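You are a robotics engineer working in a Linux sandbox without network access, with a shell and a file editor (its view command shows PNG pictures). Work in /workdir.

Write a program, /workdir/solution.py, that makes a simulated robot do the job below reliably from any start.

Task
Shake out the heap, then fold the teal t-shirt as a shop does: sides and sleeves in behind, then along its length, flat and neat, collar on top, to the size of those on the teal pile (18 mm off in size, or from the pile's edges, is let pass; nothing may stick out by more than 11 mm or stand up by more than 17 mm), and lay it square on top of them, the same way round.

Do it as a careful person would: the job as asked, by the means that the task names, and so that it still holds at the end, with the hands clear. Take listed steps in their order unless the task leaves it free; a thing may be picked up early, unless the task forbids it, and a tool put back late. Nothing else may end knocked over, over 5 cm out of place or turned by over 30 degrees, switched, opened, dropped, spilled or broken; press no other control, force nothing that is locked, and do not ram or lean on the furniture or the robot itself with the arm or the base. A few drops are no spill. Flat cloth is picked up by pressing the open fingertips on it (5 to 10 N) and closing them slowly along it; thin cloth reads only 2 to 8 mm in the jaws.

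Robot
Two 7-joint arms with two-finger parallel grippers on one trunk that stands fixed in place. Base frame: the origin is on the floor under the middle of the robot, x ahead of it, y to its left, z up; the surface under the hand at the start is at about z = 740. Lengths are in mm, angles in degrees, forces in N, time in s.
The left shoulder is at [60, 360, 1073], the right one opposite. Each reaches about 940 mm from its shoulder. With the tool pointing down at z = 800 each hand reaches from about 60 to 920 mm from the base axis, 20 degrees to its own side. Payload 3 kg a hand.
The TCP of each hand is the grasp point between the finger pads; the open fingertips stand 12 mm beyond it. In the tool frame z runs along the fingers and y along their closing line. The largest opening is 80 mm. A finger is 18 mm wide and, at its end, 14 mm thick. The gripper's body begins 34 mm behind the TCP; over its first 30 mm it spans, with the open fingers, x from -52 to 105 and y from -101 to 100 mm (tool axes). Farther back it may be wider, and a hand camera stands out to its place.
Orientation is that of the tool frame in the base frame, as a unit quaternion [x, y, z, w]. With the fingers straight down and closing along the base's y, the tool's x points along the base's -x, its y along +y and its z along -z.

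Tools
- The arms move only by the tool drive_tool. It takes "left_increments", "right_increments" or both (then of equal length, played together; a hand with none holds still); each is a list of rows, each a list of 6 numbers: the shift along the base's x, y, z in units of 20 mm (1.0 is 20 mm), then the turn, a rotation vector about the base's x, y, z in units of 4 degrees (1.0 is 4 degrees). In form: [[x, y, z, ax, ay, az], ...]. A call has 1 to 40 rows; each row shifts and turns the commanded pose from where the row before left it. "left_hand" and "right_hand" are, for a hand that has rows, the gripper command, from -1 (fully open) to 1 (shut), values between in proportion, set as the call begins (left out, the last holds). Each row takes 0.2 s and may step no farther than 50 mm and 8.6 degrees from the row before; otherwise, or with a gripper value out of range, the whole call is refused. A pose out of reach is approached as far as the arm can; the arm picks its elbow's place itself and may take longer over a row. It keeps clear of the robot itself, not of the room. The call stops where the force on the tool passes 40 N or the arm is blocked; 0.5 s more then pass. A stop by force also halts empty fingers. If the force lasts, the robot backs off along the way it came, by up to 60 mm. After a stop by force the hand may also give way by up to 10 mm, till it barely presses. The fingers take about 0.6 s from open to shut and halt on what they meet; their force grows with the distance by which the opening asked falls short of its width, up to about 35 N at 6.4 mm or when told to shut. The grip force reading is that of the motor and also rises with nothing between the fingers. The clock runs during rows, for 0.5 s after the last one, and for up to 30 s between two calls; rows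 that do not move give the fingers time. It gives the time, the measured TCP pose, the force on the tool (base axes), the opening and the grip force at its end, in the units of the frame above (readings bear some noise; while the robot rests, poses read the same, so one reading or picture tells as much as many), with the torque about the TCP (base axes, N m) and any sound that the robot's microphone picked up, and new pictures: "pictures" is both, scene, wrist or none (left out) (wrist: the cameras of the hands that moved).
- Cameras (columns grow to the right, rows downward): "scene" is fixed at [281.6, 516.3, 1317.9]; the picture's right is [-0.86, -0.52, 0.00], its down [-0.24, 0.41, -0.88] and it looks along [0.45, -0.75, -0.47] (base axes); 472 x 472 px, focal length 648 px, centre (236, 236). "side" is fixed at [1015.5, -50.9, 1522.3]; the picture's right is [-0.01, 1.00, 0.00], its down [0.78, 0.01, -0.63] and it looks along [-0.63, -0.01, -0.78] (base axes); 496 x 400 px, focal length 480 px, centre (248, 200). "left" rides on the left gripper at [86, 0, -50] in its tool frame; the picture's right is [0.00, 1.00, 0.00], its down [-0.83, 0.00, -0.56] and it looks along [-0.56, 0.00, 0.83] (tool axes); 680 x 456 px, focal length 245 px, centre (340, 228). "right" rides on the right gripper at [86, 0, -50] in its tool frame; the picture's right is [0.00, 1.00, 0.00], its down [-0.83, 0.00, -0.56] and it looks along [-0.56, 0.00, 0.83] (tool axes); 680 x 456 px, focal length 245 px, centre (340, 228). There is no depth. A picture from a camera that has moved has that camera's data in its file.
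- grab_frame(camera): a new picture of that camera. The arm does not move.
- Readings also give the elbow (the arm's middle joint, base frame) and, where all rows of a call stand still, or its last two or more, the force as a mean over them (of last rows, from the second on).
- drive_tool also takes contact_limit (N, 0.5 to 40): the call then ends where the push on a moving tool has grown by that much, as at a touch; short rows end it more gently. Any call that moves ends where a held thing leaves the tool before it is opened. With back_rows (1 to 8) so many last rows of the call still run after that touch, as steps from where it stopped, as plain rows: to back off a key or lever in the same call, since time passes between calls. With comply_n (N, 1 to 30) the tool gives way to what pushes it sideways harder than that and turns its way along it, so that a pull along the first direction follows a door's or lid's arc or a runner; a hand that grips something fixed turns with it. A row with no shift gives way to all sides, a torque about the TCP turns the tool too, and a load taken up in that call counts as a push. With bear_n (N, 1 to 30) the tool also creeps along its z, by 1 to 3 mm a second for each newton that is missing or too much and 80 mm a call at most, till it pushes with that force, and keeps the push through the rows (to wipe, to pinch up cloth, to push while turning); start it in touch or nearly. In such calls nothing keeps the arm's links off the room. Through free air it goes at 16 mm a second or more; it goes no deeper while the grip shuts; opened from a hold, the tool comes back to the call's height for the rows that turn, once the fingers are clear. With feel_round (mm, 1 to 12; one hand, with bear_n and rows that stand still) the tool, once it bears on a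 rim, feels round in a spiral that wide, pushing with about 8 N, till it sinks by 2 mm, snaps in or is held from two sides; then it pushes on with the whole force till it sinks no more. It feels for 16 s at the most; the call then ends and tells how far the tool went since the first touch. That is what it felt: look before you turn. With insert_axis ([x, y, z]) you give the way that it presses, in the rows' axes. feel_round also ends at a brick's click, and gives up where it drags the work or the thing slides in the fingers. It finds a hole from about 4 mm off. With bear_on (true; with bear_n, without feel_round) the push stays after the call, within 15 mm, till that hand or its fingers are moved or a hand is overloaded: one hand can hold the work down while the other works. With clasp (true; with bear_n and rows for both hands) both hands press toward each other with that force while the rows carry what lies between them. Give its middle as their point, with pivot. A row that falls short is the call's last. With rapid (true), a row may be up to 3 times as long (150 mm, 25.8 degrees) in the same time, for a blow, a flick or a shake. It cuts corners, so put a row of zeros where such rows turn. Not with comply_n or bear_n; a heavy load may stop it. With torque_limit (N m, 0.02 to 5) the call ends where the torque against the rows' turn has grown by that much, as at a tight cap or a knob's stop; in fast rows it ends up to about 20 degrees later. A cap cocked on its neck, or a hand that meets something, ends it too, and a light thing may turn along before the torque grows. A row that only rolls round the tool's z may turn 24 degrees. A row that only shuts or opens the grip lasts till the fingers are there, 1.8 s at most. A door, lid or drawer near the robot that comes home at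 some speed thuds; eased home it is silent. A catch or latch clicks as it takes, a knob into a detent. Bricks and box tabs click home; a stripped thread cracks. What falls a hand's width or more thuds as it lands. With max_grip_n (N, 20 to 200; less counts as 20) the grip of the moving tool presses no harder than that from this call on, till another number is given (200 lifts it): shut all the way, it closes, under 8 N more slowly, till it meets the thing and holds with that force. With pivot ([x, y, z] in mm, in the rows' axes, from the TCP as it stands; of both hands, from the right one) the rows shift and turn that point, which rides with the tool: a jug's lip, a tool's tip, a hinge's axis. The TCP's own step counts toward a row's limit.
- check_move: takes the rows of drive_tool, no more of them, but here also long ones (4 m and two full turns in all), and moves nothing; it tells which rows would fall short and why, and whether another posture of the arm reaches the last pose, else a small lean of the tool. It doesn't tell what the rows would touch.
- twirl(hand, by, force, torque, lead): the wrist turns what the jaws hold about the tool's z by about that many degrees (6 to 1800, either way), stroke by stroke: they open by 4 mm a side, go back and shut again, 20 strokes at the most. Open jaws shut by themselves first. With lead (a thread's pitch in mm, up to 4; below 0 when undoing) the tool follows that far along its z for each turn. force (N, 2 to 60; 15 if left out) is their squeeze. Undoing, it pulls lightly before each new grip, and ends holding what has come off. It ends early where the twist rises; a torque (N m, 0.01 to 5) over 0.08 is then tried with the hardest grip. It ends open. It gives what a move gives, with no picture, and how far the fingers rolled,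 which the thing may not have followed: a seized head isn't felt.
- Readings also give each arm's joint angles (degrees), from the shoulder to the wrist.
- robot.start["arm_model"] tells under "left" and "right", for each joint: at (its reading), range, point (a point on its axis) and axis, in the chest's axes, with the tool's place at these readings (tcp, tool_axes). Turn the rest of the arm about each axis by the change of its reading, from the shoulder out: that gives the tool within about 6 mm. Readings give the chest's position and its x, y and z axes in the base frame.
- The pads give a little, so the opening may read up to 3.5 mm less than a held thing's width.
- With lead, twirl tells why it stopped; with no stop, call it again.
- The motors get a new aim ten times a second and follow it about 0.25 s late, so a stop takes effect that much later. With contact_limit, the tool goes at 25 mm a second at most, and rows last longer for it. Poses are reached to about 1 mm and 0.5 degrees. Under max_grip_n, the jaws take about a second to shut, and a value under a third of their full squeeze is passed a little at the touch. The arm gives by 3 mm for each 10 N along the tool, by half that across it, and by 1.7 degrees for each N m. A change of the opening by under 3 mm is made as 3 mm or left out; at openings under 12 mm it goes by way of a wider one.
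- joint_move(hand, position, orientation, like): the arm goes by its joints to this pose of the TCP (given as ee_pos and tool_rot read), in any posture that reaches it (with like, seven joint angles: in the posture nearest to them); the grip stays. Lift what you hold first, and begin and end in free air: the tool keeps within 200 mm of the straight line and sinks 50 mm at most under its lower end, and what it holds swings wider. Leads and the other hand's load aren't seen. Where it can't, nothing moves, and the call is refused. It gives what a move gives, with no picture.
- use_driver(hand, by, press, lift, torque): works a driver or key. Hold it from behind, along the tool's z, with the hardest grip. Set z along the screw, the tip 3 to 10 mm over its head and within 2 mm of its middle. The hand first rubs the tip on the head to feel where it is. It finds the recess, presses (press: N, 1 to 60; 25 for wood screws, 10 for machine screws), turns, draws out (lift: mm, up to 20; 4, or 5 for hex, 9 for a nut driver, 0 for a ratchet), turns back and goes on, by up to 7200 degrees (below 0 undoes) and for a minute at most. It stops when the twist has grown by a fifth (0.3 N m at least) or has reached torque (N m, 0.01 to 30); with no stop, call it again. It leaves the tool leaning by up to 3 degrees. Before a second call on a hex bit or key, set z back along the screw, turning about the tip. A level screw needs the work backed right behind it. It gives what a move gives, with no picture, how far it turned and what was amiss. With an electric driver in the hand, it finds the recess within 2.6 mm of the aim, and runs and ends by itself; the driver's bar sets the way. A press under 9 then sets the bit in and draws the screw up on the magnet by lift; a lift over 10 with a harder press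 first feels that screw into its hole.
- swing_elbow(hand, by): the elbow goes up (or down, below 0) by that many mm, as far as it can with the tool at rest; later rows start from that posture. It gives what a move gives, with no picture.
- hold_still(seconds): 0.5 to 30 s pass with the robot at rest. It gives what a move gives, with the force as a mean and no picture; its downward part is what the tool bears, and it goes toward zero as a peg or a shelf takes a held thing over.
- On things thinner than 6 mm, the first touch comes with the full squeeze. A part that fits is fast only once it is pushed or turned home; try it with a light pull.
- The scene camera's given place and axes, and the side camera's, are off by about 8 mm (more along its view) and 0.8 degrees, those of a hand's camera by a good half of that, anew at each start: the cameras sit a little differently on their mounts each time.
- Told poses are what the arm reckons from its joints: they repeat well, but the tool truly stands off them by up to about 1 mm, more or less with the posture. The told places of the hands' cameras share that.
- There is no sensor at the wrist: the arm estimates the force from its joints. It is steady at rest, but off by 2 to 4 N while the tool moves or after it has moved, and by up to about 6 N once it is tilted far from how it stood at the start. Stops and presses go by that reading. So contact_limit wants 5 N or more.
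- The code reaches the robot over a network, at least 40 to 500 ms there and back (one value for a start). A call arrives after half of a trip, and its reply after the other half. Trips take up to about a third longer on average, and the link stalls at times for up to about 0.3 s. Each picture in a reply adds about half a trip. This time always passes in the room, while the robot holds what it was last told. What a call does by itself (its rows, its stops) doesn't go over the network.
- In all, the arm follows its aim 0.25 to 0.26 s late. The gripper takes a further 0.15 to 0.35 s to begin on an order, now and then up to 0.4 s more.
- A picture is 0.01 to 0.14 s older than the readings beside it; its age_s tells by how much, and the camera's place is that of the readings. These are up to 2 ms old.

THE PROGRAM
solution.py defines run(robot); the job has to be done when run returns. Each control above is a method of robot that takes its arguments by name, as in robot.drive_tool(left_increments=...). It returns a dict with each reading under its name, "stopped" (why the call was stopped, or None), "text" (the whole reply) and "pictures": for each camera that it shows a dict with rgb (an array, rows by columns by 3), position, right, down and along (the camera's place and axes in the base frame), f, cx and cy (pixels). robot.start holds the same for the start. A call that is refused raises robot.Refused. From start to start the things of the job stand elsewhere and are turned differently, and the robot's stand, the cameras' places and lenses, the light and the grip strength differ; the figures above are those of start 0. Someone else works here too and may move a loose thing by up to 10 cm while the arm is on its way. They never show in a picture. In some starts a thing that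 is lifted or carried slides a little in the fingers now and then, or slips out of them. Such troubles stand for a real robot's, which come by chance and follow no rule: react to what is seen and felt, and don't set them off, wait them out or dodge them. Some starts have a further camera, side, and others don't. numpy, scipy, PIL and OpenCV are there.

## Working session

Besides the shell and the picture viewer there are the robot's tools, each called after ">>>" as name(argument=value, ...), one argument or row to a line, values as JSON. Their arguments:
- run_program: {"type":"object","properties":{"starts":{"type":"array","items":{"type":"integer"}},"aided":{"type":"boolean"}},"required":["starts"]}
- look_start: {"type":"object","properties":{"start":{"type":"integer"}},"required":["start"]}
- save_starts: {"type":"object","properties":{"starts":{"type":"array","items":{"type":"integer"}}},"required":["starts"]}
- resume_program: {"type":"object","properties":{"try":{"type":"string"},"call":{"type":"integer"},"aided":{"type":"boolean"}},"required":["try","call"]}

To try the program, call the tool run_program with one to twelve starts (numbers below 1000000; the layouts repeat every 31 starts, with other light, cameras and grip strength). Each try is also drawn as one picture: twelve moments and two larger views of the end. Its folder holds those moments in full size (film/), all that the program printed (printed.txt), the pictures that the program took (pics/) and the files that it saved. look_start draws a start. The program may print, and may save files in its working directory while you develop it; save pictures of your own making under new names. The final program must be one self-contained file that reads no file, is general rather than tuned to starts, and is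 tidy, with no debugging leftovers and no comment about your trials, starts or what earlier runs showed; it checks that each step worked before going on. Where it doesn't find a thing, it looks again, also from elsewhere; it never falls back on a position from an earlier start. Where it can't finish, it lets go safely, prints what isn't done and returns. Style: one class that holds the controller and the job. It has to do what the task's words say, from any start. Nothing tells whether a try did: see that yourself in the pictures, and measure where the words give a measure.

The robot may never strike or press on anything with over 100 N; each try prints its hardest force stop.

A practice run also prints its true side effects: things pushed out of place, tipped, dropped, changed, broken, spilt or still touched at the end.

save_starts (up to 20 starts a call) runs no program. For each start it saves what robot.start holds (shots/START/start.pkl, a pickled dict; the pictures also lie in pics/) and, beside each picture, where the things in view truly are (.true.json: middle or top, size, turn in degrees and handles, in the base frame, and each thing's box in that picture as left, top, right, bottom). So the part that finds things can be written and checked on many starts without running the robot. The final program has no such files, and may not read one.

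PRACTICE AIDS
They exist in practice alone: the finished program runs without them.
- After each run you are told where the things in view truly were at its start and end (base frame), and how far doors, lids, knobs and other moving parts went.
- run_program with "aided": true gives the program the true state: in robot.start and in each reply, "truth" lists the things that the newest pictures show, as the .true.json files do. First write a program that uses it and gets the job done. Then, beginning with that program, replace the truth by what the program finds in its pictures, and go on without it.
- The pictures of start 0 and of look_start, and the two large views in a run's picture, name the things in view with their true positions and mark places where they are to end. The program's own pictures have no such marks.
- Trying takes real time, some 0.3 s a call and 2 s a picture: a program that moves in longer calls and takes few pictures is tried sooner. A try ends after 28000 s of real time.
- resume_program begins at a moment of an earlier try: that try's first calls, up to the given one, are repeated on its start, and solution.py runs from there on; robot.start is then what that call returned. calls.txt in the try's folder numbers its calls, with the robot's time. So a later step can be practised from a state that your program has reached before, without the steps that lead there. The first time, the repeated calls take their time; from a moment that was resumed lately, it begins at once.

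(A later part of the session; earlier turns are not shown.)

```bash
cd /workdir && cat dev/arm.py dev/job.py
```

```text
class Arms:
    def __init__(self, robot):
        self.robot = robot
        self.read = robot.start
        model = robot.start["arm_model"]
        chest = np.array(robot.start["chest position"])
        self.shoulder = {h: chest + model[h]["point"][0] for h in HANDS}
        self.aim = {h: self.measured(h, 0.0) for h in HANDS}
        self.mount = {h: np.zeros(6) for h in HANDS}
        self.table_z = 740.0

    def measured(self, hand, near_yaw):
        turn = Rotation.from_quat(self.read[hand + "_tool_rot"])
        z = turn.apply([0, 0, 1])
        pose = np.r_[self.read[hand + "_ee_pos"], 0, unit(z[:2]) * np.degrees(np.arccos(np.clip(-z[2], -1, 1)))]
        yaw = (rotation(pose).inv() * turn).as_rotvec(degrees=True)[2]
        pose[3] = near_yaw + (-yaw - near_yaw + 180) % 360 - 180
        return pose

    def stretch(self, hand, pose):
        """How far the wrist is from the shoulder."""
        lean = np.radians(np.linalg.norm(pose[4:]))
        z = np.r_[np.sin(lean) * unit(pose[4:]), -np.cos(lean)]
        to = pose[:3] - 207 * z - self.shoulder[hand]
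        return np.hypot(to @ z, np.linalg.norm(to - (to @ z) * z) - 88)

    def outward(self, hand, point):
        return unit(np.asarray(point[:2]) - self.shoulder[hand][:2])

    def eased(self, hand, pose):
        """The pose, leaned outward (and at last drawn in) until the arm reaches it."""
        pose = np.array(pose, float)
        out = self.outward(hand, pose)
        side = 1 if hand == "right" else -1
        pose[3] = heading(out) + side * np.clip(side * (pose[3] - heading(out)), -108, 198)
        while self.stretch(hand, pose) > 713:
            if pose[4:] @ out < 50:
                pose[4:] += 0.25 * out
            else:
                pose[:2] -= 2 * out
        return pose

    def drive(self, rows, grip=None, **options):
        arguments = {h + "_increments": r for h, r in rows.items()}
        arguments.update({h + "_hand": float(np.clip(1 - w / 40, -1, 1)) for h, w in (grip or {}).items()})
        self.read = self.robot.drive_tool(**arguments, **options)
        return self.read

    def glide(self, paths, speed=48.0, grip=None, rest=0, rapid=False, **options):
        """Moves one hand or both, in step, through poses (x, y, z, yaw, lean x, lean y)."""
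        paths = {h: np.atleast_2d(np.array(p, float)) for h, p in paths.items()}
        legs = len(next(iter(paths.values())))
        speeds = np.broadcast_to(speed, legs)
        most = 25.0 if rapid else 8.4
        track = {h: [self.aim[h]] for h in paths}
        for leg in range(legs):
            ends = {h: (track[h][-1], self.eased(h, p[leg])) for h, p in paths.items()}
            count = max(1, *(int(np.ceil(np.linalg.norm((b - a)[:3]) / speeds[leg] - 1e-6)) for a, b in ends.values()))
            while True:
                part = {h: [a] + [self.eased(h, a + (b - a) * (i + 1) / count) for i in range(count)]
                        for h, (a, b) in ends.items()}
                steps = np.vstack([self.increments(p) for p in part.values()])
                excess = max(np.linalg.norm(steps[:, 3:], axis=1).max() * 4 / most,
                             np.linalg.norm(steps[:, :3], axis=1).max() * 20 / (149.5 if rapid else 49.8))
                if excess <= 1:
                    break
                count = max(count + 1, int(count * min(excess, 2)))
            for h in paths:
                track[h] += part[h][1:]
        for h in paths:
            track[h] += [track[h][-1]] * rest
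        total = len(track[h]) - 1
        if rapid:
            options["rapid"] = True
        for first in range(0, total, 40):
            last = min(first + 40, total)
            shown = options if last == total else {k: v for k, v in options.items() if k != "pictures"}
            reply = self.drive({h: self.increments(t[first:last + 1]).tolist() for h, t in track.items()}, grip, **shown)
            cut = bool(reply["stopped"]) or "out of reach" in reply["text"]
            for h in paths:
                self.aim[h] = track[h][last]
                now = self.measured(h, self.aim[h][3])
                if cut or np.linalg.norm((now - self.aim[h])[:3]) > 25:
                    self.aim[h] = now
            if cut:
                return False
        return True

    def reaches(self, paths):
        """Whether the arms can go through these poses, as far as the robot itself is in the way."""
        rows = {h + "_increments": self.increments([self.aim[h], *p]).tolist() for h, p in paths.items()}
        return "fall short" not in self.robot.check_move(**rows)["text"]

    @staticmethod
    def increments(track):
        track = np.array(track)
        turns = Rotation.concatenate([rotation(p) for p in track])
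        return np.c_[np.diff(track[:, :3], axis=0) / 20, (turns[1:] * turns[:-1].inv()).as_rotvec(degrees=True) / 4]

    def moved(self, hand, dx=0.0, dy=0.0, dz=0.0):
        return self.aim[hand] + [dx, dy, dz, 0, 0, 0]

    # ---- hands on cloth ----

    def grip_pose(self, hand, point, closing, slack=0):
        """A pose with both fingertips level at a point, closing along a heading; None if out of reach."""
        azimuth = heading(self.outward(hand, point))
        side = 1 if hand == "right" else -1
        for off in sorted(np.arange(-slack, slack + 1, 5), key=abs):
            first = (side * (closing + off - 90 - azimuth) - 22) % 180 + 22
            yaw = azimuth + side * first
            camera = ray(yaw + 180)
            out = camera @ self.outward(hand, point)
            for lean in range(0, 33 if out > 0 else 16):
                way = np.sign(out) * camera
                sin, cos = np.sin(np.radians(lean)), np.cos(np.radians(lean))
                pose = np.r_[np.asarray(point) - 12 * sin * way, self.table_z + 12 * cos + 6 * sin, yaw, lean * way]
                if self.stretch(hand, pose) < 710:
                    return pose
                if lean > 6 + 30 * abs(out):
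                    break
        return None

    def pinch(self, poses, opening=70, thick=3.0, force=7):
        up = np.array([0, 0, 1, 0, 0, 0])
        paths = {h: [np.r_[self.aim[h][:2], max(self.aim[h][2], p[2] + 110), self.aim[h][3:]], p + 90 * up, p + (thick + 25) * up] for h, p in poses.items()}
        if all(self.aim[h][2] >= p[2] + 110 for h, p in poses.items()):
            paths = {h: p[1:] for h, p in paths.items()}
        self.glide(paths, grip={h: opening for h in poses}, rapid=True, speed=[90, 90, 35][-len(paths[next(iter(poses))]):], rest=1)
        for h in poses:
            self.aim[h] = self.measured(h, self.aim[h][3])
        self.glide({h: p + thick * up for h, p in poses.items()}, speed=13)
        self.drive({h: [[0] * 6] for h in poses}, {h: 0 for h in poses}, bear_n=force)
        if self.read["stopped"]:
            self.drive({h: [[0] * 6] for h in poses}, {h: 0 for h in poses})
            force = 0
        for h in poses:
            self.aim[h] = self.measured(h, self.aim[h][3]) - 0.3 * force * up
        return self.holding(*poses)

    def holding(self, *hands):
        return all(self.read[h + "_width"] > 0.9 for h in hands)

    def let_go(self, hands, opening=50, rise=90):
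        self.drive({h: [[0] * 6] for h in hands}, {h: opening for h in hands})
        self.glide({h: self.moved(h, dz=rise) for h in hands}, speed=45)

    def shake(self, hands, times=2):
        self.glide({h: [self.moved(h, dz=-90), self.aim[h]] * times for h in hands}, speed=95, rapid=True)

    # ---- looking ----

    def camera(self, hand):
        return corrected(self.read["pictures"][hand], self.mount[hand])

    def park(self, hand):
        side = 1 if hand == "left" else -1
        return np.array([470, side * 400, 1020, -side * 130, 0, 0], float)

    def overhead(self, hand, point, height):
        """The pose that puts a hand's camera above a point, looking down."""
        azimuth = heading(self.outward(hand, point))
        yaw = np.clip(-180, azimuth - 200, azimuth - 150) if hand == "left" else np.clip(180, azimuth + 150, azimuth + 200)
        way = ray(yaw + 180)
        return np.r_[np.asarray(point) - 75 * way, self.table_z + height - 88, yaw, 34 * way]

    def look(self, hand, point, height=480, z=4, park=True):
        paths = {hand: self.overhead(hand, point, height)}
        other = HANDS[hand == "left"]
        if park:
            paths[other] = self.park(other)
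        self.glide(paths, rapid=True, speed=100, rest=1, pictures="wrist", grip={h: 80 for h in paths})
        self.view = TopView(self.camera(hand), self.table_z + z, point)
        return self.view

    def shirt_outline(self, view):
        """The outline of the teal cloth that is not the pile."""
        corners = place(self.pile, box(*(self.pile_size + 36)))
        eye = view.cam["position"]
        shadow = [eye[:2] + (corners - eye[:2]) * (eye[2] - view.z) / (eye[2] - z) for z in (self.table_z, self.pile_z)]
        hull = cv2.convexHull(np.vstack(shadow).astype("f4"))[:, 0]
        found = view.outlines(view.teal & (1 - view.fill(hull)), 9000)
        return found[0] if found else None

    def survey(self):
        shots = []
        for left, right in (([560, 250, 1200, 0, -12, 0], [540, -250, 1200, 0, -12, 0]),
                            ([600, 200, 1180, -90, 0, 15], [600, -200, 1180, 90, 0, -15]),
                            ([640, 130, 1000, -180, 20, -15], [600, -220, 1000, 175, 20, 0]),
                            ([600, 200, 1200, -180, 30, 0], [560, -220, 1200, 175, 30, 0])):
            self.glide({"left": left, "right": right}, rapid=True, speed=100, rest=1, pictures="wrist")
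            shots += [(h, self.read["pictures"][h]) for h in HANDS]
        self.mount = calibrate(shots, self.table_z, (650, -50))
        cams = [corrected(cam, self.mount[h]) for h, cam in shots]
        self.pile_z = self.table_z + 38
        self.pile, self.pile_size, _, _ = find_pile(TopView(cams[-1], self.pile_z - 8, (650, -200)), (225, 200))
        heap = self.shirt_outline(TopView(cams[-2], self.table_z + 10, (650, 0)))
        self.edge = find_table([TopView(c, self.table_z, (600, 50), 600, 4) for c in cams[:4] + cams[6:]], heap.mean(0))
        return heap.mean(0)

    # ---- opening the shirt ----

    def tips(self, outline, reach=45):
        """(bluntness, point, outward direction) of an outline's corners, the sharpest first."""
        points, _ = trace(outline, 3.0)
        k = int(reach / 3)
        hull = set(cv2.convexHull(points.astype("f4"), returnPoints=False)[:, 0])
        found = []
        for i in hull:
            a, b = unit(points[i - k] - points[i]), unit(points[(i + k) % len(points)] - points[i])
            found.append((np.degrees(np.arccos(np.clip(a @ b, -1, 1))), points[i], -unit(a + b)))
        kept = []
        for tip in sorted(found, key=lambda t: t[0]):
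            if all(np.linalg.norm(tip[1] - t[1]) > 40 for t in kept):
                kept.append(tip)
        return kept

    def at(self, depth, side, z=None):
        """A place given by its depth from the table's edge and its way along that edge."""
        p = place(self.edge, (depth, side))
        return p if z is None else np.r_[p, self.table_z + z]

    def plan(self):
        self.near = self.edge[:2] @ ray(self.edge[2])
        self.hem_side = max(local(self.edge, place(self.pile, box(*self.pile_size)))[:, 1].max() + 55, -130)
        self.depth = max(200, 600 - self.near)
        self.far = 850 - self.near
        self.work = np.r_[self.at(np.clip(285, 560 - self.near, 675 - self.near), self.hem_side + 478), self.edge[2] - 90]
        depth = max(20, 340 - self.near)
        for side in range(520, 300, -5):
            self.strip = np.r_[self.at(depth + 102, side), self.edge[2] - 90]
            if np.linalg.norm(place(self.strip, (239, 90)) - self.shoulder["right"][:2]) < 785:
                break

    def diagonal(self, middle):
        outline = self.shirt_outline(self.look("left", middle, 330, z=10))
        for _, tip, way in self.tips(outline):
            pose = self.grip_pose("left", tip - 22 * way, heading(way) + 90, 30)
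            if pose is not None:
                break
        self.pinch({"left": pose}, 80)
        yaw = self.aim["left"][3]
        line = max(self.depth - 50, 130)
        start = max(self.hem_side + 110, 30)
        self.glide({"left": [self.moved("left", dz=150), np.r_[self.at(line, start + 50, 560), yaw, 0, 0]]}, rapid=True, speed=70)
        self.shake(["left"], 1)
        self.glide({"left": [np.r_[self.at(line, start, 490), yaw, 0, 0], np.r_[self.at(line, start + 490, 60), yaw, 0, 0]]})
        outline = self.shirt_outline(self.look("right", self.at(line, start + 70), 330, park=False))
        held = self.aim["left"][:2]
        tip = outline[np.argmax(np.linalg.norm(outline - held, axis=1))]
        way = unit(tip - outline[np.linalg.norm(outline - tip, axis=1) < 45].mean(0))
        self.pinch({"right": self.grip_pose("right", tip - 18 * way, heading(way) + 90, 45)}, 64)
        span = min(np.linalg.norm(self.aim["left"][:2] - self.aim["right"][:2]) + 55, 490)
        sides = {"right": self.hem_side + 10, "left": self.hem_side + 10 + span}
        end = max(self.depth - 150, 50)

        def pose(h, depth, z, slack=0):
            return np.r_[self.at(depth, sides[h] - (slack if h == "left" else 0), z), self.aim[h][3], 0, 0]

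        self.glide({h: [self.moved(h, dz=90), pose(h, line + 50, 440)] for h in HANDS}, rapid=True, speed=60)
        self.shake(HANDS)
        self.glide({h: [pose(h, min(end + 370, self.far), 350), pose(h, end + 30, 40), pose(h, end, 22, 15)] for h in HANDS})
        self.let_go(["left"], 70)

    def see_shirt(self, shape=SHIRT, point=None, height=520, park=True):
        view = self.look("left", place(self.work, (240, 0)) if point is None else point, height, park=park)
        self.outline = self.shirt_outline(view)
        self.shape = shape
        self.frame, self.miss = match(shape, self.outline)
        self.face_up = any(cv2.pointPolygonTest(self.outline.astype("f4"), tuple(p), False) > 0 for _, p in view.prints())
        return np.mean(self.miss < 10)

    def spot(self, point, within=130):
        """Where a point of the pattern lies, going by the part of the outline round it; also the heading there."""
        model = trace(self.shape)
        weights = np.exp(-(np.linalg.norm(model[0] - point, axis=1) / within) ** 2) + 0.004
        frame = settle(model, self.outline, self.frame, (30, 20, 12, 8, 8), weights)[0]
        return place(frame, point), frame[2]

    def lay(self, ends, way, height, base, tension=0, shakes=0, lead=0):
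        """Lifts what the hands hold, and lays it down in a direction until they stand at their ends (x, y, yaw)."""
        middle = np.mean([end[:2] for end in ends.values()], axis=0)

        def pose(h, back, z, lean, pull):
            p = ends[h][:2] + unit(ends[h][:2] - middle) * pull / 2
            return np.r_[p - back * way, base + z, ends[h][2], -lean * way]

        run = height - 8 + lead
        low = bool(self.aim[next(iter(ends))][2] < base + 100)
        self.glide({h: [self.moved(h, dz=25)] * low + [pose(h, run, height, 0, tension)] for h in ends}, speed=(25, 48)[not low:], rest=0 if shakes else 3)
        if shakes:
            self.glide({h: self.moved(h, dz=30) for h in ends})
            self.shake(list(ends), shakes)
        self.glide({h: [pose(h, run * 0.4 + 8, height * 0.4 + 13, self.LEAN, tension), pose(h, 22, 30, self.LEAN, tension), pose(h, 14, 22, self.LEAN, 0)] for h in ends}, speed=(42, 30, 14))

    def spread(self, s):
        held = {"left": np.array([60, s * 128]), "right": np.array([462, s * 158])}
        self.pinch({"left": self.grip_pose("left", self.spot(held["left"])[0], self.frame[2] + 90, 90)}, 44)
        turn = (self.work[2] - self.frame[2] + 180) % 360 - 180
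        ends = {h: np.r_[place(self.work, held[h]), self.aim[h][3] + turn] for h in HANDS}
        self.glide({h: self.moved(h, dz=120) for h in HANDS})
        lean, self.LEAN = self.LEAN, 0
        self.lay(ends, across(ray(self.work[2])), 420, self.table_z, 14, 2, 25)
        self.LEAN = lean
        self.let_go(HANDS, 50)

    # ---- folding ----

    OPEN = 44
    LEAN = 0
    TENSION = 8
    INSET = 14

    def fold_near(self, crease):
        held = {"left": (46, -crease), "right": (464, -crease)}
        spots = {h: self.spot(held[h]) for h in HANDS}
        poses = {h: self.grip_pose(h, point, turn + 90, 20) for h, (point, turn) in spots.items()}
        self.pinch(poses, self.OPEN)
        ends = {h: np.r_[place(self.strip, held[h]), poses[h][3] + (self.strip[2] - spots[h][1] + 180) % 360 - 180] for h in HANDS}
        self.lay(ends, -across(ray(self.strip[2])), 385, self.table_z, self.TENSION, 1, 30)
        self.let_go(HANDS, 34, 70)

    def side_line(self, v, first=60, last=450):
        """The frame of the straight line through a folded side."""
        p = local(self.frame, trace(self.outline, 3.0)[0])
        p = p[(abs(p[:, 1] - v) < 45) & (p[:, 0] > first) & (p[:, 0] < last)]
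        slope, offset = np.polyfit(p[:, 0], p[:, 1], 1)
        return np.r_[place(self.frame, (0, offset)), self.frame[2] + np.degrees(np.arctan(slope))]

    def fold_far(self, crease, width):
        line = self.side_line(-crease)
        points = {h: place(line, (local(line, self.spot((u, crease))[0])[0], width)) for h, u in (("left", 46), ("right", 464))}
        way = across(ray(line[2]))
        poses = {h: self.grip_pose(h, points[h], heading(way), 20) for h in HANDS}
        self.pinch(poses, self.OPEN)
        self.lay({h: np.r_[points[h], poses[h][3]] for h in HANDS}, way, 188, self.table_z, self.TENSION)
        self.let_go(HANDS, 34, 70)

    def touching(self, point, yaw, lean):
        """The pose in which the fingertips touch the table at a point."""
        angle = np.radians(np.linalg.norm(lean))
        return np.r_[point - 12 * np.sin(angle) * unit(lean), self.table_z + 12 * np.cos(angle) + 6 * np.sin(angle), yaw, lean]

    def pair(self, frame, spots, z, yaws):
        """Poses for both hands at spots of a frame, leaned so that the right forearm passes the left wrist."""
        points = {h: place(frame, spots[h]) for h in HANDS}
        aside = across(self.outward("right", points["right"]))
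        lack = max(195 - (points["left"] - points["right"]) @ aside, 0) / 3.5
        leans = {"left": -min(lack, 26) * aside, "right": max(lack - 26, 0) * aside}
        return {h: np.r_[points[h], z, yaws[h] + frame[2], leans[h]] for h in HANDS}

    def follow(self, steps, **options):
        return self.glide({h: [step[h] for step in steps] for h in HANDS}, **options)

    def pinch_across(self, frame, spots, opening, thick):
        """Pinches two spots across the shirt, the near one first; the frame's axis points to the collar."""
        yaws = {"left": -90, "right": 90}
        self.pinch({"left": self.touching(place(frame, spots["left"]), frame[2] - 90, np.zeros(2))}, opening, thick)
        self.glide({"left": [self.moved("left", dz=20), self.pair(frame, spots, self.table_z + 50, yaws)["left"]]}, speed=25)
        for tilt in range(30):
            pose = self.touching(place(frame, spots["right"]), frame[2] + 90, tilt * ray(frame[2] - 90))
            if self.stretch("right", pose) < 712:
                break
        self.pinch({"right": pose}, opening, thick)
        self.glide({"right": self.moved("right", dz=20)}, speed=25)
        return yaws

    def middle_line(self):
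        """The strip's middle, heading to the collar, with its two sides there."""
        frame = (self.side_line(-102) + self.side_line(102)) / 2
        p = local(frame, self.outline)
        u = (p[:, 0].min() + np.median(p[(p[:, 0] > p[:, 0].max() - 30) & (abs(p[:, 1]) < 80), 0])) / 2 + 2
        v = p[abs(p[:, 0] - u) < 20, 1]
        return np.r_[place(frame, (u, 0)), wrapped(frame[2] + 180)], -v.min(), -v.max()

    def fold_length(self, path):
        frame, near, far = self.middle_line()
        spots = {"left": (0, near - 12), "right": (0, far + 12)}
        yaws = self.pinch_across(frame, spots, 52, 8)
        self.follow([self.pair(np.r_[place(frame, (-d, 0)), frame[2]], spots, self.table_z + z, yaws) for d, z in path], speed=32)
        self.let_go(HANDS, 50, 80)
        return np.r_[place(frame, (-path[-1][0] + 105, 0)), frame[2]]

    def see_packet(self, guess):
        view = self.look("left", guess[:2], 400, z=12)
        self.outline = self.shirt_outline(view)
        self.packet, self.packet_size, share = square_up(self.outline, guess, (230, 205))
        return share

    def transfer(self, inset, opening, lean):
        p = local(self.packet, self.outline)
        tip, fold = p[:, 0].max(), -self.packet_size[0] / 2
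        u = fold + 236 - inset
        v = p[abs(p[:, 0] - u) < 10, 1]
        spots = {"left": (0, v.max() - 14), "right": (0, v.min() + 14)}
        frame = np.r_[place(self.packet, (u, 0)), wrapped(self.packet[2])]
        yaws = self.pinch_across(frame, spots, opening, 14)
        length = u - fold
        turn = wrapped(self.pile[2] - frame[2])
        top = self.pile_z + length + 30
        steps = [self.pair(np.r_[place(frame, (-d, 0)), frame[2] + turn * part], spots, z, yaws)
                 for d, part, z in ((30, 0, self.table_z + 70), (length - 30, 0, self.table_z + length + 20), (length - 30, 0.3, top), (length - 30, 0.65, top), (length - 30, 1, top))]
        self.follow(steps, speed=45)
        centre = (spots["left"][1] + spots["right"][1]) / 2

        def laid(d, z, tilt):
            poses = self.pair(np.r_[place(self.pile, (-118 + d, -centre)), frame[2] + turn], spots, z, yaws)
            return {h: p + np.r_[0, 0, 0, 0, tilt * ray(self.pile[2])] for h, p in poses.items()}

        self.follow([laid(0, top, 0)], speed=48, rest=3)
        self.follow([laid(5, self.pile_z + length + 14, 0), laid(length * 0.5, self.pile_z + length * 0.5 + 22, lean), laid(length - 14, self.pile_z + 44, lean)], speed=28)
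        self.let_go(HANDS, 60, 80)
```

```bash
cd /workdir && cat dev/log.py dev/exp.py dev/snaps.py dev/dry.py; ls; ls runs 2>/dev/null | tail
```

```text
import os, time, builtins, pickle
_log = open('log.txt', 'a')
def log(*a): builtins.print(*a, file=_log, flush=True)
def ints(v): return [int(round(a)) for a in np.ravel(v)]
START = int(os.getcwd().split('start')[-1].split('_')[0])
class Spy:
    def __init__(s, robot):
        s.r = robot; s.start = robot.start; s.Refused = robot.Refused; s.n = 0; s.t = robot.start['time_s']; s.truth = robot.start.get('truth'); s.pics = []
    def __getattr__(s, name):
        def f(**kw):
            t = time.time(); L = getattr(s.r, name)(**kw); s.n += 1
            hs = [h for h in HANDS if h + '_increments' in kw and name == 'drive_tool']
            import inspect
            tag = '/'.join([f.function for f in inspect.stack()[1:6] if f.function not in ('drive', 'glide', 'run', '<module>')][:2])
            if hs:
                log(f"#{s.n} {tag} r{len(kw[hs[0]+'_increments'])} t={L['time_s']} ({L['time_s']-s.t:.1f}/{time.time()-t:.0f})", *[f"{h[0]}:{ints(L[h+'_ee_pos'])} F{ints(L[h+'_contact_force'])} w{L[h+'_width']}" for h in hs])
            else: log(f"#{s.n} {tag} {name}", L['text'][:160] if name == 'check_move' else '')
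            s.t = L.get('time_s', s.t)
            for l in L['text'].split('\n'):
                if not any(l.startswith(a) for a in ('time_s', 'left_', 'right_', 'chest', 'left joints', 'right joints', 'stops so far')) and hs: log('     !', l[:260])
            if L.get('truth'):
                s.truth = L['truth']
                for t in s.truth:
                    if t['name'] == 'teal t-shirt' and kw.get('pictures'): log('      C', *[ints(p) for p in t['corners']], [int(np.linalg.norm(np.subtract(t['corners'][i][:2], t['corners'][i+1][:2]))) for i in (0, 1)]); log('      T', *[ints(p) for p in t['own_corners']], 'n', ints(t['neck']), t['lies_open'], t['top_z'], {k: v for k, v in t.items() if k not in ('name', 'corners', 'own_corners', 'neck', 'lies_open', 'top_z', 'centre', 'box')} or '')
            return L
        return f
    def shirt(s): return [t for t in s.truth if t['name'] == 'teal t-shirt'][0]
def snap(a, name, polys=(), pts=()):
    v = a.view
    pickle.dump((v.cam, v.z, v.origin + 520, list(polys), list(pts)), open(f'snap_{name}.pkl', 'wb'))
def run(robot):
    a = Arms(Spy(robot)); k = START // 31
    a.TENSION = 20
    m = a.survey(); a.plan(); log('pile', a.pile, a.pile_size, 'edge', a.edge, 'work', a.work, 'strip', a.strip)
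    a.diagonal(m)
    q = a.see_shirt(point=a.at(a.depth, a.hem_side + 280), park=False); log('fit', q, a.frame, a.face_up); snap(a, '1', [place(a.frame, SHIRT)])
    if q < 0.3: return
    a.spread(1)
    q = a.see_shirt(); log('fit', q, a.frame, a.face_up); snap(a, '2', [place(a.frame, SHIRT)], [a.spot((46, -102))[0], a.spot((464, -102))[0]])
    if q < 0.35: return
    c = 102
    a.fold_near(c)
    mid = place(a.strip, (240, 0))
    q = a.see_shirt(pattern(c), mid, 470); log('fit', q, a.frame); snap(a, '3', [place(a.frame, a.shape)])
    a.fold_far(c, 2 * c)
    q = a.see_shirt(pattern(c, c), mid, 450); log('fit', q, a.frame); snap(a, '4', [place(a.frame, a.shape)])
    g = a.fold_length([[(0, 60), (470, 56)], [(0, 125), (200, 105), (385, 52)], [(0, 192), (190, 56), (310, 52)]][k % 3])
    q = a.see_packet(g); log('packet', q, a.packet, a.packet_size); snap(a, '5', [place(a.packet, box(*a.packet_size))])
    a.transfer(*[(48, 50, 20), (58, 70, 20)][k // 3])
    a.look('right', a.pile[:2], 380, z=50); snap(a, '6', [place(a.pile, box(*a.pile_size))])
import sys,pickle,os; sys.path.insert(0,'/workdir/dev')
from t_fit import *
run,names,cols,size=sys.argv[1],sys.argv[2].split(','),int(sys.argv[3]),int(sys.argv[4])
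half=float(sys.argv[5]) if len(sys.argv)>5 else 320
only=sys.argv[6].split(',') if len(sys.argv)>6 else None
ims=[]
for d in sorted(glob.glob(f'/workdir/runs/{run}_*'),key=lambda d:int(d.split('start')[-1].split('_')[0])):
    st=d.split('start')[-1]
    if only and st not in only: continue
    for n in (names if names!=['all'] else [f.split('snap_')[-1][:-4] for f in sorted(glob.glob(d+'/snap_*.pkl'))]):
        fs=sorted(glob.glob(f'{d}/snap_{n}.pkl'))
        if not fs: ims.append(np.zeros((size,size,3),'u1'));continue
        cam,z,c,polys,pts=pickle.load(open(fs[-1],'rb'))
        v=TopView(cam,z,c,half,2*half/size)
        ims.append(show(v,[(p,col) for p,col in zip(polys,[(255,0,0),(255,255,0),(255,0,255),(0,0,255)]*3)],[(p,(255,0,255)) for p in pts],f'{st} {fs[-1].split("snap_")[-1][:-4]}',size))
sheet(ims,cols)
"""Dry run with a fake robot and scripted cloth, to catch plain errors."""
import sys,os,pickle,inspect,numpy as np,cv2
from scipy.spatial.transform import Rotation as R
sys.path.insert(0,'/workdir')
n=int(sys.argv[1]) if len(sys.argv)>1 else 0
os.makedirs(f'/tmp/dry_start{n}',exist_ok=True); os.chdir(f'/tmp/dry_start{n}'); open('log.txt','w')
import solution as S
class Fake:
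    class Refused(Exception): pass
    def __init__(s):
        s.start=pickle.load(open('/workdir/shots/0/start.pkl','rb')); s.r=dict(s.start); s.t=0
        s.w={h:80 for h in S.HANDS}
        rng=np.random.default_rng(0)
        s.base=np.clip(np.array([205,160,105])*(1+0.5*cv2.GaussianBlur(rng.normal(size=(1600,1600)),(0,0),3)[...,None]),0,255).astype('u1')
        s.base[:,:450]=(120,120,125)
        s.set('heap')
    def set(s,k,frame=(660,390,-88)):
        im=s.base.copy(); px=lambda p:np.round(np.asarray(p)+[0,800]).astype('i4')
        f=np.array(frame,float); pile=np.array([664,-259,5.])
        def draw(f,poly,pr):
            cv2.fillPoly(im,[px(S.place(f,poly))],(60,130,135))
            if pr is not None: cv2.circle(im,tuple(int(a) for a in px(S.place(f,pr))),50,(225,220,215),-1)
        draw(pile,S.box(220,198),(-38,0))
        if k=='heap': draw(np.array([666,30,0.]),[(-90,-60),(60,-90),(100,40),(0,80),(-60,140)],None)
        if k=='line': draw(np.array([600,40,90.]),[(0,0),(100,-50),(450,0),(100,60)],None)
        if k=='diag': draw(np.array([780,350,218.]),np.vstack([S.HALF,[(202,-169),(47,-147),(0,-51)]]),(164,0))
        if k=='flat': draw(f,S.SHIRT,(164,0))
        if k=='one': draw(f-[80,0,2],S.pattern(102),(164,0))
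        if k=='two': draw(f-[80,0,2],S.pattern(102,102),(164,0))
        if k=='packet': draw(np.array([580,-20,91.]),S.box(230,205),(-40,0))
        if k=='done': draw(pile,S.box(230,205),(-40,0))
        s.im=im
    def pic(s,h):
        Rm=R.from_quat(s.r[h+'_tool_rot']); c=dict(position=np.array(s.r[h+'_ee_pos'])+Rm.apply([86,0,-50]),right=Rm.apply([0,1,0]),down=Rm.apply(S.unit([-.83,0,-.56])),along=Rm.apply(S.unit([-.56,0,.83])),f=245,cx=340,cy=228,age_s=0.05)
        u,v=np.meshgrid(np.arange(680),np.arange(456)); d=S.sight_lines(c,np.c_[u.ravel(),v.ravel()])
        p=c['position']+d*((750-c['position'][2])/np.minimum(d[:,2],-1e-3))[:,None]
        c['rgb']=cv2.remap(s.im,p[:,0].reshape(456,680).astype('f4'),(p[:,1]+800).reshape(456,680).astype('f4'),1); return c
    def drive_tool(s,**k):
        r=s.r=dict(s.r); names=[f.function for f in inspect.stack()]; pics={}; rows=0
        lens={len(k[h+'_increments']) for h in S.HANDS if h+'_increments' in k}; assert len(lens)==1 and 1<=max(lens)<=40,lens
        for h in S.HANDS:
            if h+'_increments' not in k: assert h+'_hand' not in k,'grip without rows'; continue
            for row in k[h+'_increments']:
                m=3 if k.get('rapid') else 1
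                assert np.linalg.norm(row[:3])*20<=50*m and np.linalg.norm(row[3:])*4<=8.6*m,row
                r[h+'_ee_pos']=list(np.array(r[h+'_ee_pos'])+20*np.array(row[:3])); r[h+'_tool_rot']=list((R.from_rotvec(4*np.array(row[3:]),degrees=True)*R.from_quat(r[h+'_tool_rot'])).as_quat())
                if r[h+'_ee_pos'][2]<749: print('LOW',names[2:6],r[h+'_ee_pos'])
            if h+'_hand' in k: r[h+'_width']=max(40*(1-k[h+'_hand']),3.0)
        s.t+=0.2*max(lens)+0.8
        for fn,st in (('diagonal','diag'),('spread','flat'),('fold_near','one'),('fold_far','two'),('fold_length','packet'),('transfer','done')):
            if 'let_go' in names and fn in names: s.set(st)
        if 'shake' in names and 'diagonal' in names and 'right_increments' not in k: s.set('line')
        if k.get('pictures'): pics={h:s.pic(h) for h in S.HANDS if h+'_increments' in k}
        r.update(pictures=pics,stopped=None,text='',time_s=round(s.t,1)); return r
    def grab_frame(s,camera): return dict(s.r,pictures={camera:s.pic(camera)})
    def check_move(s,**k): return dict(text='fine')
    def hold_still(s,seconds): return dict(s.r,pictures={})
S.run(Fake())
dev
pics
runs
shots
solution.py
start0
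012_start18
012_start31
012_start35
012_start4
012_start47
012_start49
012_start62
012_start66
012_start78
012_start80
```

>>> run_program(
  starts=[1,32,63,94,125,156,8,39,70,101,132,163],
  aided=true,
)

```text
start 1: the program ran to its end; ended at 181 s after 77 calls; force stops 1, the hardest at 40 N; side effects: none; picture: runs/013_start1/film.png
truly, at the start (base frame, mm): teal t-shirt middle [431.0, -31.0, 770.0], its own corners (two of the hem, then the upper outer ends) [[354.0, -8.0, 742.0], [419.0, -59.0, 745.0], [416.0, -116.0, 741.0], [379.0, 60.0, 741.0]], the middle of its top edge [529.0, -60.0, 749.0], 18% lying open; folded teal t-shirt middle [476.0, -321.0, 771.0], turned -90.0 degrees; folded teal t-shirt middle [485.0, -317.0, 750.0], turned -92.0 degrees
truly, at the end (base frame, mm): teal t-shirt middle [437.0, -145.0, 756.0], its own corners (two of the hem, then the upper outer ends) [[396.0, -218.0, 741.0], [485.0, -216.0, 742.0], [398.0, -101.0, 745.0], [450.0, -109.0, 748.0]], the middle of its top edge [429.0, -2.0, 742.0], 28% lying open; folded teal t-shirt middle [463.0, -341.0, 771.0], turned -97.0 degrees; folded teal t-shirt middle [483.0, -322.0, 750.0], turned -93.0 degrees

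start 32: the program ran to its end; ended at 207 s after 76 calls; force stops 0; side effects: none; picture: runs/013_start32/film.png
truly, at the start (base frame, mm): teal t-shirt middle [431.0, -31.0, 770.0], its own corners (two of the hem, then the upper outer ends) [[354.0, -8.0, 742.0], [419.0, -59.0, 745.0], [416.0, -116.0, 741.0], [379.0, 60.0, 741.0]], the middle of its top edge [529.0, -59.0, 749.0], 18% lying open; folded teal t-shirt middle [476.0, -321.0, 771.0], turned -90.0 degrees; folded teal t-shirt middle [485.0, -317.0, 750.0], turned -92.0 degrees
truly, at the end (base frame, mm): teal t-shirt middle [428.0, -272.0, 784.0], its own corners (two of the hem, then the upper outer ends) [[351.0, -204.0, 741.0], [487.0, -198.0, 741.0], [440.0, -342.0, 783.0], [396.0, -156.0, 773.0]], the middle of its top edge [552.0, -335.0, 783.0], 31% lying open; folded teal t-shirt middle [476.0, -321.0, 771.0], turned -90.0 degrees; folded teal t-shirt middle [485.0, -317.0, 750.0], turned -92.0 degrees

start 63: the program ran to its end; ended at 195 s after 76 calls; force stops 0; side effects: none; picture: runs/013_start63/film.png
truly, at the start (base frame, mm): teal t-shirt middle [431.0, -31.0, 770.0], its own corners (two of the hem, then the upper outer ends) [[354.0, -8.0, 742.0], [419.0, -59.0, 745.0], [416.0, -116.0, 741.0], [379.0, 60.0, 741.0]], the middle of its top edge [529.0, -60.0, 749.0], 18% lying open; folded teal t-shirt middle [476.0, -321.0, 771.0], turned -90.0 degrees; folded teal t-shirt middle [485.0, -317.0, 750.0], turned -92.0 degrees
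truly, at the end (base frame, mm): teal t-shirt middle [420.0, -274.0, 779.0], its own corners (two of the hem, then the upper outer ends) [[330.0, -197.0, 741.0], [463.0, -189.0, 742.0], [432.0, -401.0, 782.0], [423.0, -128.0, 745.0]], the middle of its top edge [553.0, -326.0, 783.0], 37% lying open; folded teal t-shirt middle [476.0, -321.0, 771.0], turned -90.0 degrees; folded teal t-shirt middle [485.0, -317.0, 750.0], turned -92.0 degrees

start 94: the program ran to its end; ended at 190 s after 77 calls; force stops 1, the hardest at 40 N; side effects: none; picture: runs/013_start94/film.png
truly, at the start (base frame, mm): teal t-shirt middle [431.0, -31.0, 770.0], its own corners (two of the hem, then the upper outer ends) [[354.0, -8.0, 742.0], [419.0, -59.0, 745.0], [416.0, -116.0, 741.0], [379.0, 60.0, 741.0]], the middle of its top edge [529.0, -59.0, 749.0], 18% lying open; folded teal t-shirt middle [476.0, -321.0, 771.0], turned -90.0 degrees; folded teal t-shirt middle [485.0, -317.0, 750.0], turned -92.0 degrees
truly, at the end (base frame, mm): teal t-shirt middle [447.0, -137.0, 756.0], its own corners (two of the hem, then the upper outer ends) [[418.0, -217.0, 742.0], [514.0, -215.0, 741.0], [402.0, -90.0, 745.0], [459.0, -101.0, 751.0]], the middle of its top edge [440.0, 13.0, 742.0], 29% lying open; folded teal t-shirt middle [465.0, -336.0, 771.0], turned -96.0 degrees; folded teal t-shirt middle [484.0, -322.0, 750.0], turned -93.0 degrees

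start 125: the program ran to its end; ended at 212 s after 77 calls; force stops 1, the hardest at 40 N; side effects: none; picture: runs/013_start125/film.png
truly, at the start (base frame, mm): teal t-shirt middle [431.0, -31.0, 770.0], its own corners (two of the hem, then the upper outer ends) [[354.0, -8.0, 742.0], [419.0, -59.0, 745.0], [416.0, -116.0, 741.0], [379.0, 60.0, 741.0]], the middle of its top edge [529.0, -60.0, 749.0], 18% lying open; folded teal t-shirt middle [476.0, -321.0, 771.0], turned -90.0 degrees; folded teal t-shirt middle [485.0, -317.0, 750.0], turned -92.0 degrees
truly, at the end (base frame, mm): teal t-shirt middle [414.0, -288.0, 786.0], its own corners (two of the hem, then the upper outer ends) [[339.0, -204.0, 741.0], [479.0, -187.0, 743.0], [406.0, -338.0, 791.0], [449.0, -298.0, 793.0]], the middle of its top edge [508.0, -302.0, 783.0], 30% lying open; folded teal t-shirt middle [476.0, -321.0, 771.0], turned -90.0 degrees; folded teal t-shirt middle [485.0, -317.0, 750.0], turned -92.0 degrees

start 156: the program ran to its end; ended at 181 s after 78 calls; force stops 3, the hardest at 40 N; side effects: none; picture: runs/013_start156/film.png
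truly, at the start (base frame, mm): teal t-shirt middle [431.0, -31.0, 770.0], its own corners (two of the hem, then the upper outer ends) [[354.0, -8.0, 742.0], [419.0, -59.0, 745.0], [416.0, -116.0, 741.0], [379.0, 60.0, 741.0]], the middle of its top edge [529.0, -59.0, 749.0], 18% lying open; folded teal t-shirt middle [476.0, -321.0, 771.0], turned -90.0 degrees; folded teal t-shirt middle [485.0, -317.0, 750.0], turned -92.0 degrees
truly, at the end (base frame, mm): teal t-shirt middle [431.0, -263.0, 782.0], its own corners (two of the hem, then the upper outer ends) [[344.0, -154.0, 742.0], [465.0, -191.0, 742.0], [396.0, -419.0, 746.0], [399.0, -248.0, 790.0]], the middle of its top edge [495.0, -333.0, 783.0], 32% lying open; folded teal t-shirt middle [476.0, -321.0, 771.0], turned -90.0 degrees; folded teal t-shirt middle [485.0, -317.0, 750.0], turned -92.0 degrees

start 8: the program ran to its end; ended at 75 s after 32 calls; force stops 0; side effects: none; picture: runs/013_start8/film.png
truly, at the start (base frame, mm): teal t-shirt middle [498.0, -17.0, 770.0], its own corners (two of the hem, then the upper outer ends) [[428.0, 25.0, 742.0], [479.0, -41.0, 745.0], [462.0, -95.0, 741.0], [469.0, 84.0, 741.0]], the middle of its top edge [586.0, -68.0, 749.0], 18% lying open; folded teal t-shirt middle [545.0, -282.0, 771.0], turned -83.0 degrees; folded teal t-shirt middle [557.0, -272.0, 750.0], turned -86.0 degrees
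truly, at the end (base frame, mm): teal t-shirt middle [494.0, -78.0, 751.0], its own corners (two of the hem, then the upper outer ends) [[511.0, -116.0, 741.0], [398.0, -139.0, 780.0], [776.0, -107.0, 752.0], [406.0, 29.0, 746.0]], the middle of its top edge [512.0, -169.0, 749.0], 36% lying open; folded teal t-shirt middle [545.0, -282.0, 771.0], turned -83.0 degrees; folded teal t-shirt middle [557.0, -272.0, 750.0], turned -86.0 degrees

start 39: the program ran to its end; ended at 56 s after 21 calls; force stops 0; side effects: class shirt is still touched; picture: runs/013_start39/film.png
truly, at the start (base frame, mm): teal t-shirt middle [498.0, -16.0, 770.0], its own corners (two of the hem, then the upper outer ends) [[428.0, 25.0, 742.0], [479.0, -41.0, 745.0], [462.0, -95.0, 741.0], [469.0, 85.0, 741.0]], the middle of its top edge [586.0, -67.0, 749.0], 18% lying open; folded teal t-shirt middle [545.0, -282.0, 771.0], turned -83.0 degrees; folded teal t-shirt middle [557.0, -272.0, 750.0], turned -86.0 degrees
truly, at the end (base frame, mm): teal t-shirt middle [486.0, 102.0, 753.0], its own corners (two of the hem, then the upper outer ends) [[645.0, 139.0, 742.0], [467.0, -95.0, 741.0], [456.0, -124.0, 757.0], [487.0, 358.0, 746.0]], the middle of its top edge [585.0, 114.0, 746.0], 36% lying open; folded teal t-shirt middle [557.0, -272.0, 750.0], turned -86.0 degrees; folded teal t-shirt middle [545.0, -282.0, 771.0], turned -83.0 degrees

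start 70: the program ran to its end; ended at 209 s after 77 calls; force stops 1, the hardest at 40 N; side effects: none; picture: runs/013_start70/film.png
truly, at the start (base frame, mm): teal t-shirt middle [498.0, -16.0, 770.0], its own corners (two of the hem, then the upper outer ends) [[428.0, 25.0, 742.0], [479.0, -41.0, 745.0], [462.0, -95.0, 741.0], [469.0, 85.0, 741.0]], the middle of its top edge [586.0, -67.0, 749.0], 18% lying open; folded teal t-shirt middle [545.0, -282.0, 771.0], turned -83.0 degrees; folded teal t-shirt middle [557.0, -272.0, 750.0], turned -86.0 degrees
truly, at the end (base frame, mm): teal t-shirt middle [466.0, -109.0, 766.0], its own corners (two of the hem, then the upper outer ends) [[387.0, -54.0, 741.0], [492.0, -56.0, 741.0], [420.0, -1.0, 770.0], [457.0, -109.0, 758.0]], the middle of its top edge [502.0, -171.0, 783.0], 23% lying open; folded teal t-shirt middle [545.0, -282.0, 771.0], turned -83.0 degrees; folded teal t-shirt middle [557.0, -272.0, 750.0], turned -86.0 degrees

start 101: the program ran to its end; ended at 205 s after 77 calls; force stops 1, the hardest at 40 N; side effects: none; picture: runs/013_start101/film.png
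truly, at the start (base frame, mm): teal t-shirt middle [498.0, -17.0, 770.0], its own corners (two of the hem, then the upper outer ends) [[428.0, 25.0, 742.0], [479.0, -41.0, 745.0], [462.0, -95.0, 741.0], [469.0, 84.0, 741.0]], the middle of its top edge [586.0, -68.0, 749.0], 18% lying open; folded teal t-shirt middle [545.0, -282.0, 771.0], turned -83.0 degrees; folded teal t-shirt middle [557.0, -272.0, 750.0], turned -86.0 degrees
truly, at the end (base frame, mm): teal t-shirt middle [511.0, -257.0, 788.0], its own corners (two of the hem, then the upper outer ends) [[465.0, -200.0, 742.0], [552.0, -206.0, 762.0], [495.0, -322.0, 795.0], [519.0, -280.0, 790.0]], the middle of its top edge [620.0, -258.0, 783.0], 28% lying open; folded teal t-shirt middle [550.0, -340.0, 771.0], turned -81.0 degrees; folded teal t-shirt middle [558.0, -285.0, 750.0], turned -85.0 degrees

start 132: the program ran to its end; ended at 187 s after 76 calls; force stops 0; side effects: none; picture: runs/013_start132/film.png
truly, at the start (base frame, mm): teal t-shirt middle [498.0, -17.0, 770.0], its own corners (two of the hem, then the upper outer ends) [[428.0, 25.0, 742.0], [479.0, -41.0, 745.0], [462.0, -95.0, 741.0], [469.0, 84.0, 741.0]], the middle of its top edge [586.0, -68.0, 749.0], 18% lying open; folded teal t-shirt middle [545.0, -282.0, 771.0], turned -83.0 degrees; folded teal t-shirt middle [557.0, -272.0, 750.0], turned -86.0 degrees
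truly, at the end (base frame, mm): teal t-shirt middle [454.0, -261.0, 779.0], its own corners (two of the hem, then the upper outer ends) [[379.0, -149.0, 741.0], [478.0, -163.0, 741.0], [482.0, -313.0, 800.0], [448.0, -155.0, 760.0]], the middle of its top edge [531.0, -363.0, 783.0], 28% lying open; folded teal t-shirt middle [545.0, -282.0, 771.0], turned -83.0 degrees; folded teal t-shirt middle [557.0, -272.0, 750.0], turned -86.0 degrees

start 163: the program ran to its end; ended at 184 s after 77 calls; force stops 1, the hardest at 40 N; side effects: none; picture: runs/013_start163/film.png
truly, at the start (base frame, mm): teal t-shirt middle [498.0, -16.0, 770.0], its own corners (two of the hem, then the upper outer ends) [[428.0, 25.0, 742.0], [479.0, -41.0, 745.0], [462.0, -95.0, 741.0], [469.0, 85.0, 741.0]], the middle of its top edge [586.0, -67.0, 749.0], 18% lying open; folded teal t-shirt middle [545.0, -282.0, 771.0], turned -83.0 degrees; folded teal t-shirt middle [557.0, -272.0, 750.0], turned -86.0 degrees
truly, at the end (base frame, mm): teal t-shirt middle [486.0, -242.0, 780.0], its own corners (two of the hem, then the upper outer ends) [[369.0, -194.0, 741.0], [491.0, -158.0, 742.0], [514.0, -331.0, 782.0], [459.0, -149.0, 741.0]], the middle of its top edge [588.0, -266.0, 783.0], 34% lying open; folded teal t-shirt middle [545.0, -282.0, 771.0], turned -83.0 degrees; folded teal t-shirt middle [557.0, -272.0, 750.0], turned -86.0 degrees
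```

```bash
cd /workdir && python3 dev/snaps.py 013 4,5,6 6 300 320 1,32,63,94,125,156 && cp /tmp/m.png /tmp/m1.png && python3 dev/snaps.py 013 4,5,6 6 300 320 70,101,132,163 && cp /tmp/m.png /tmp/m2.png
```

```text
(no output)
```

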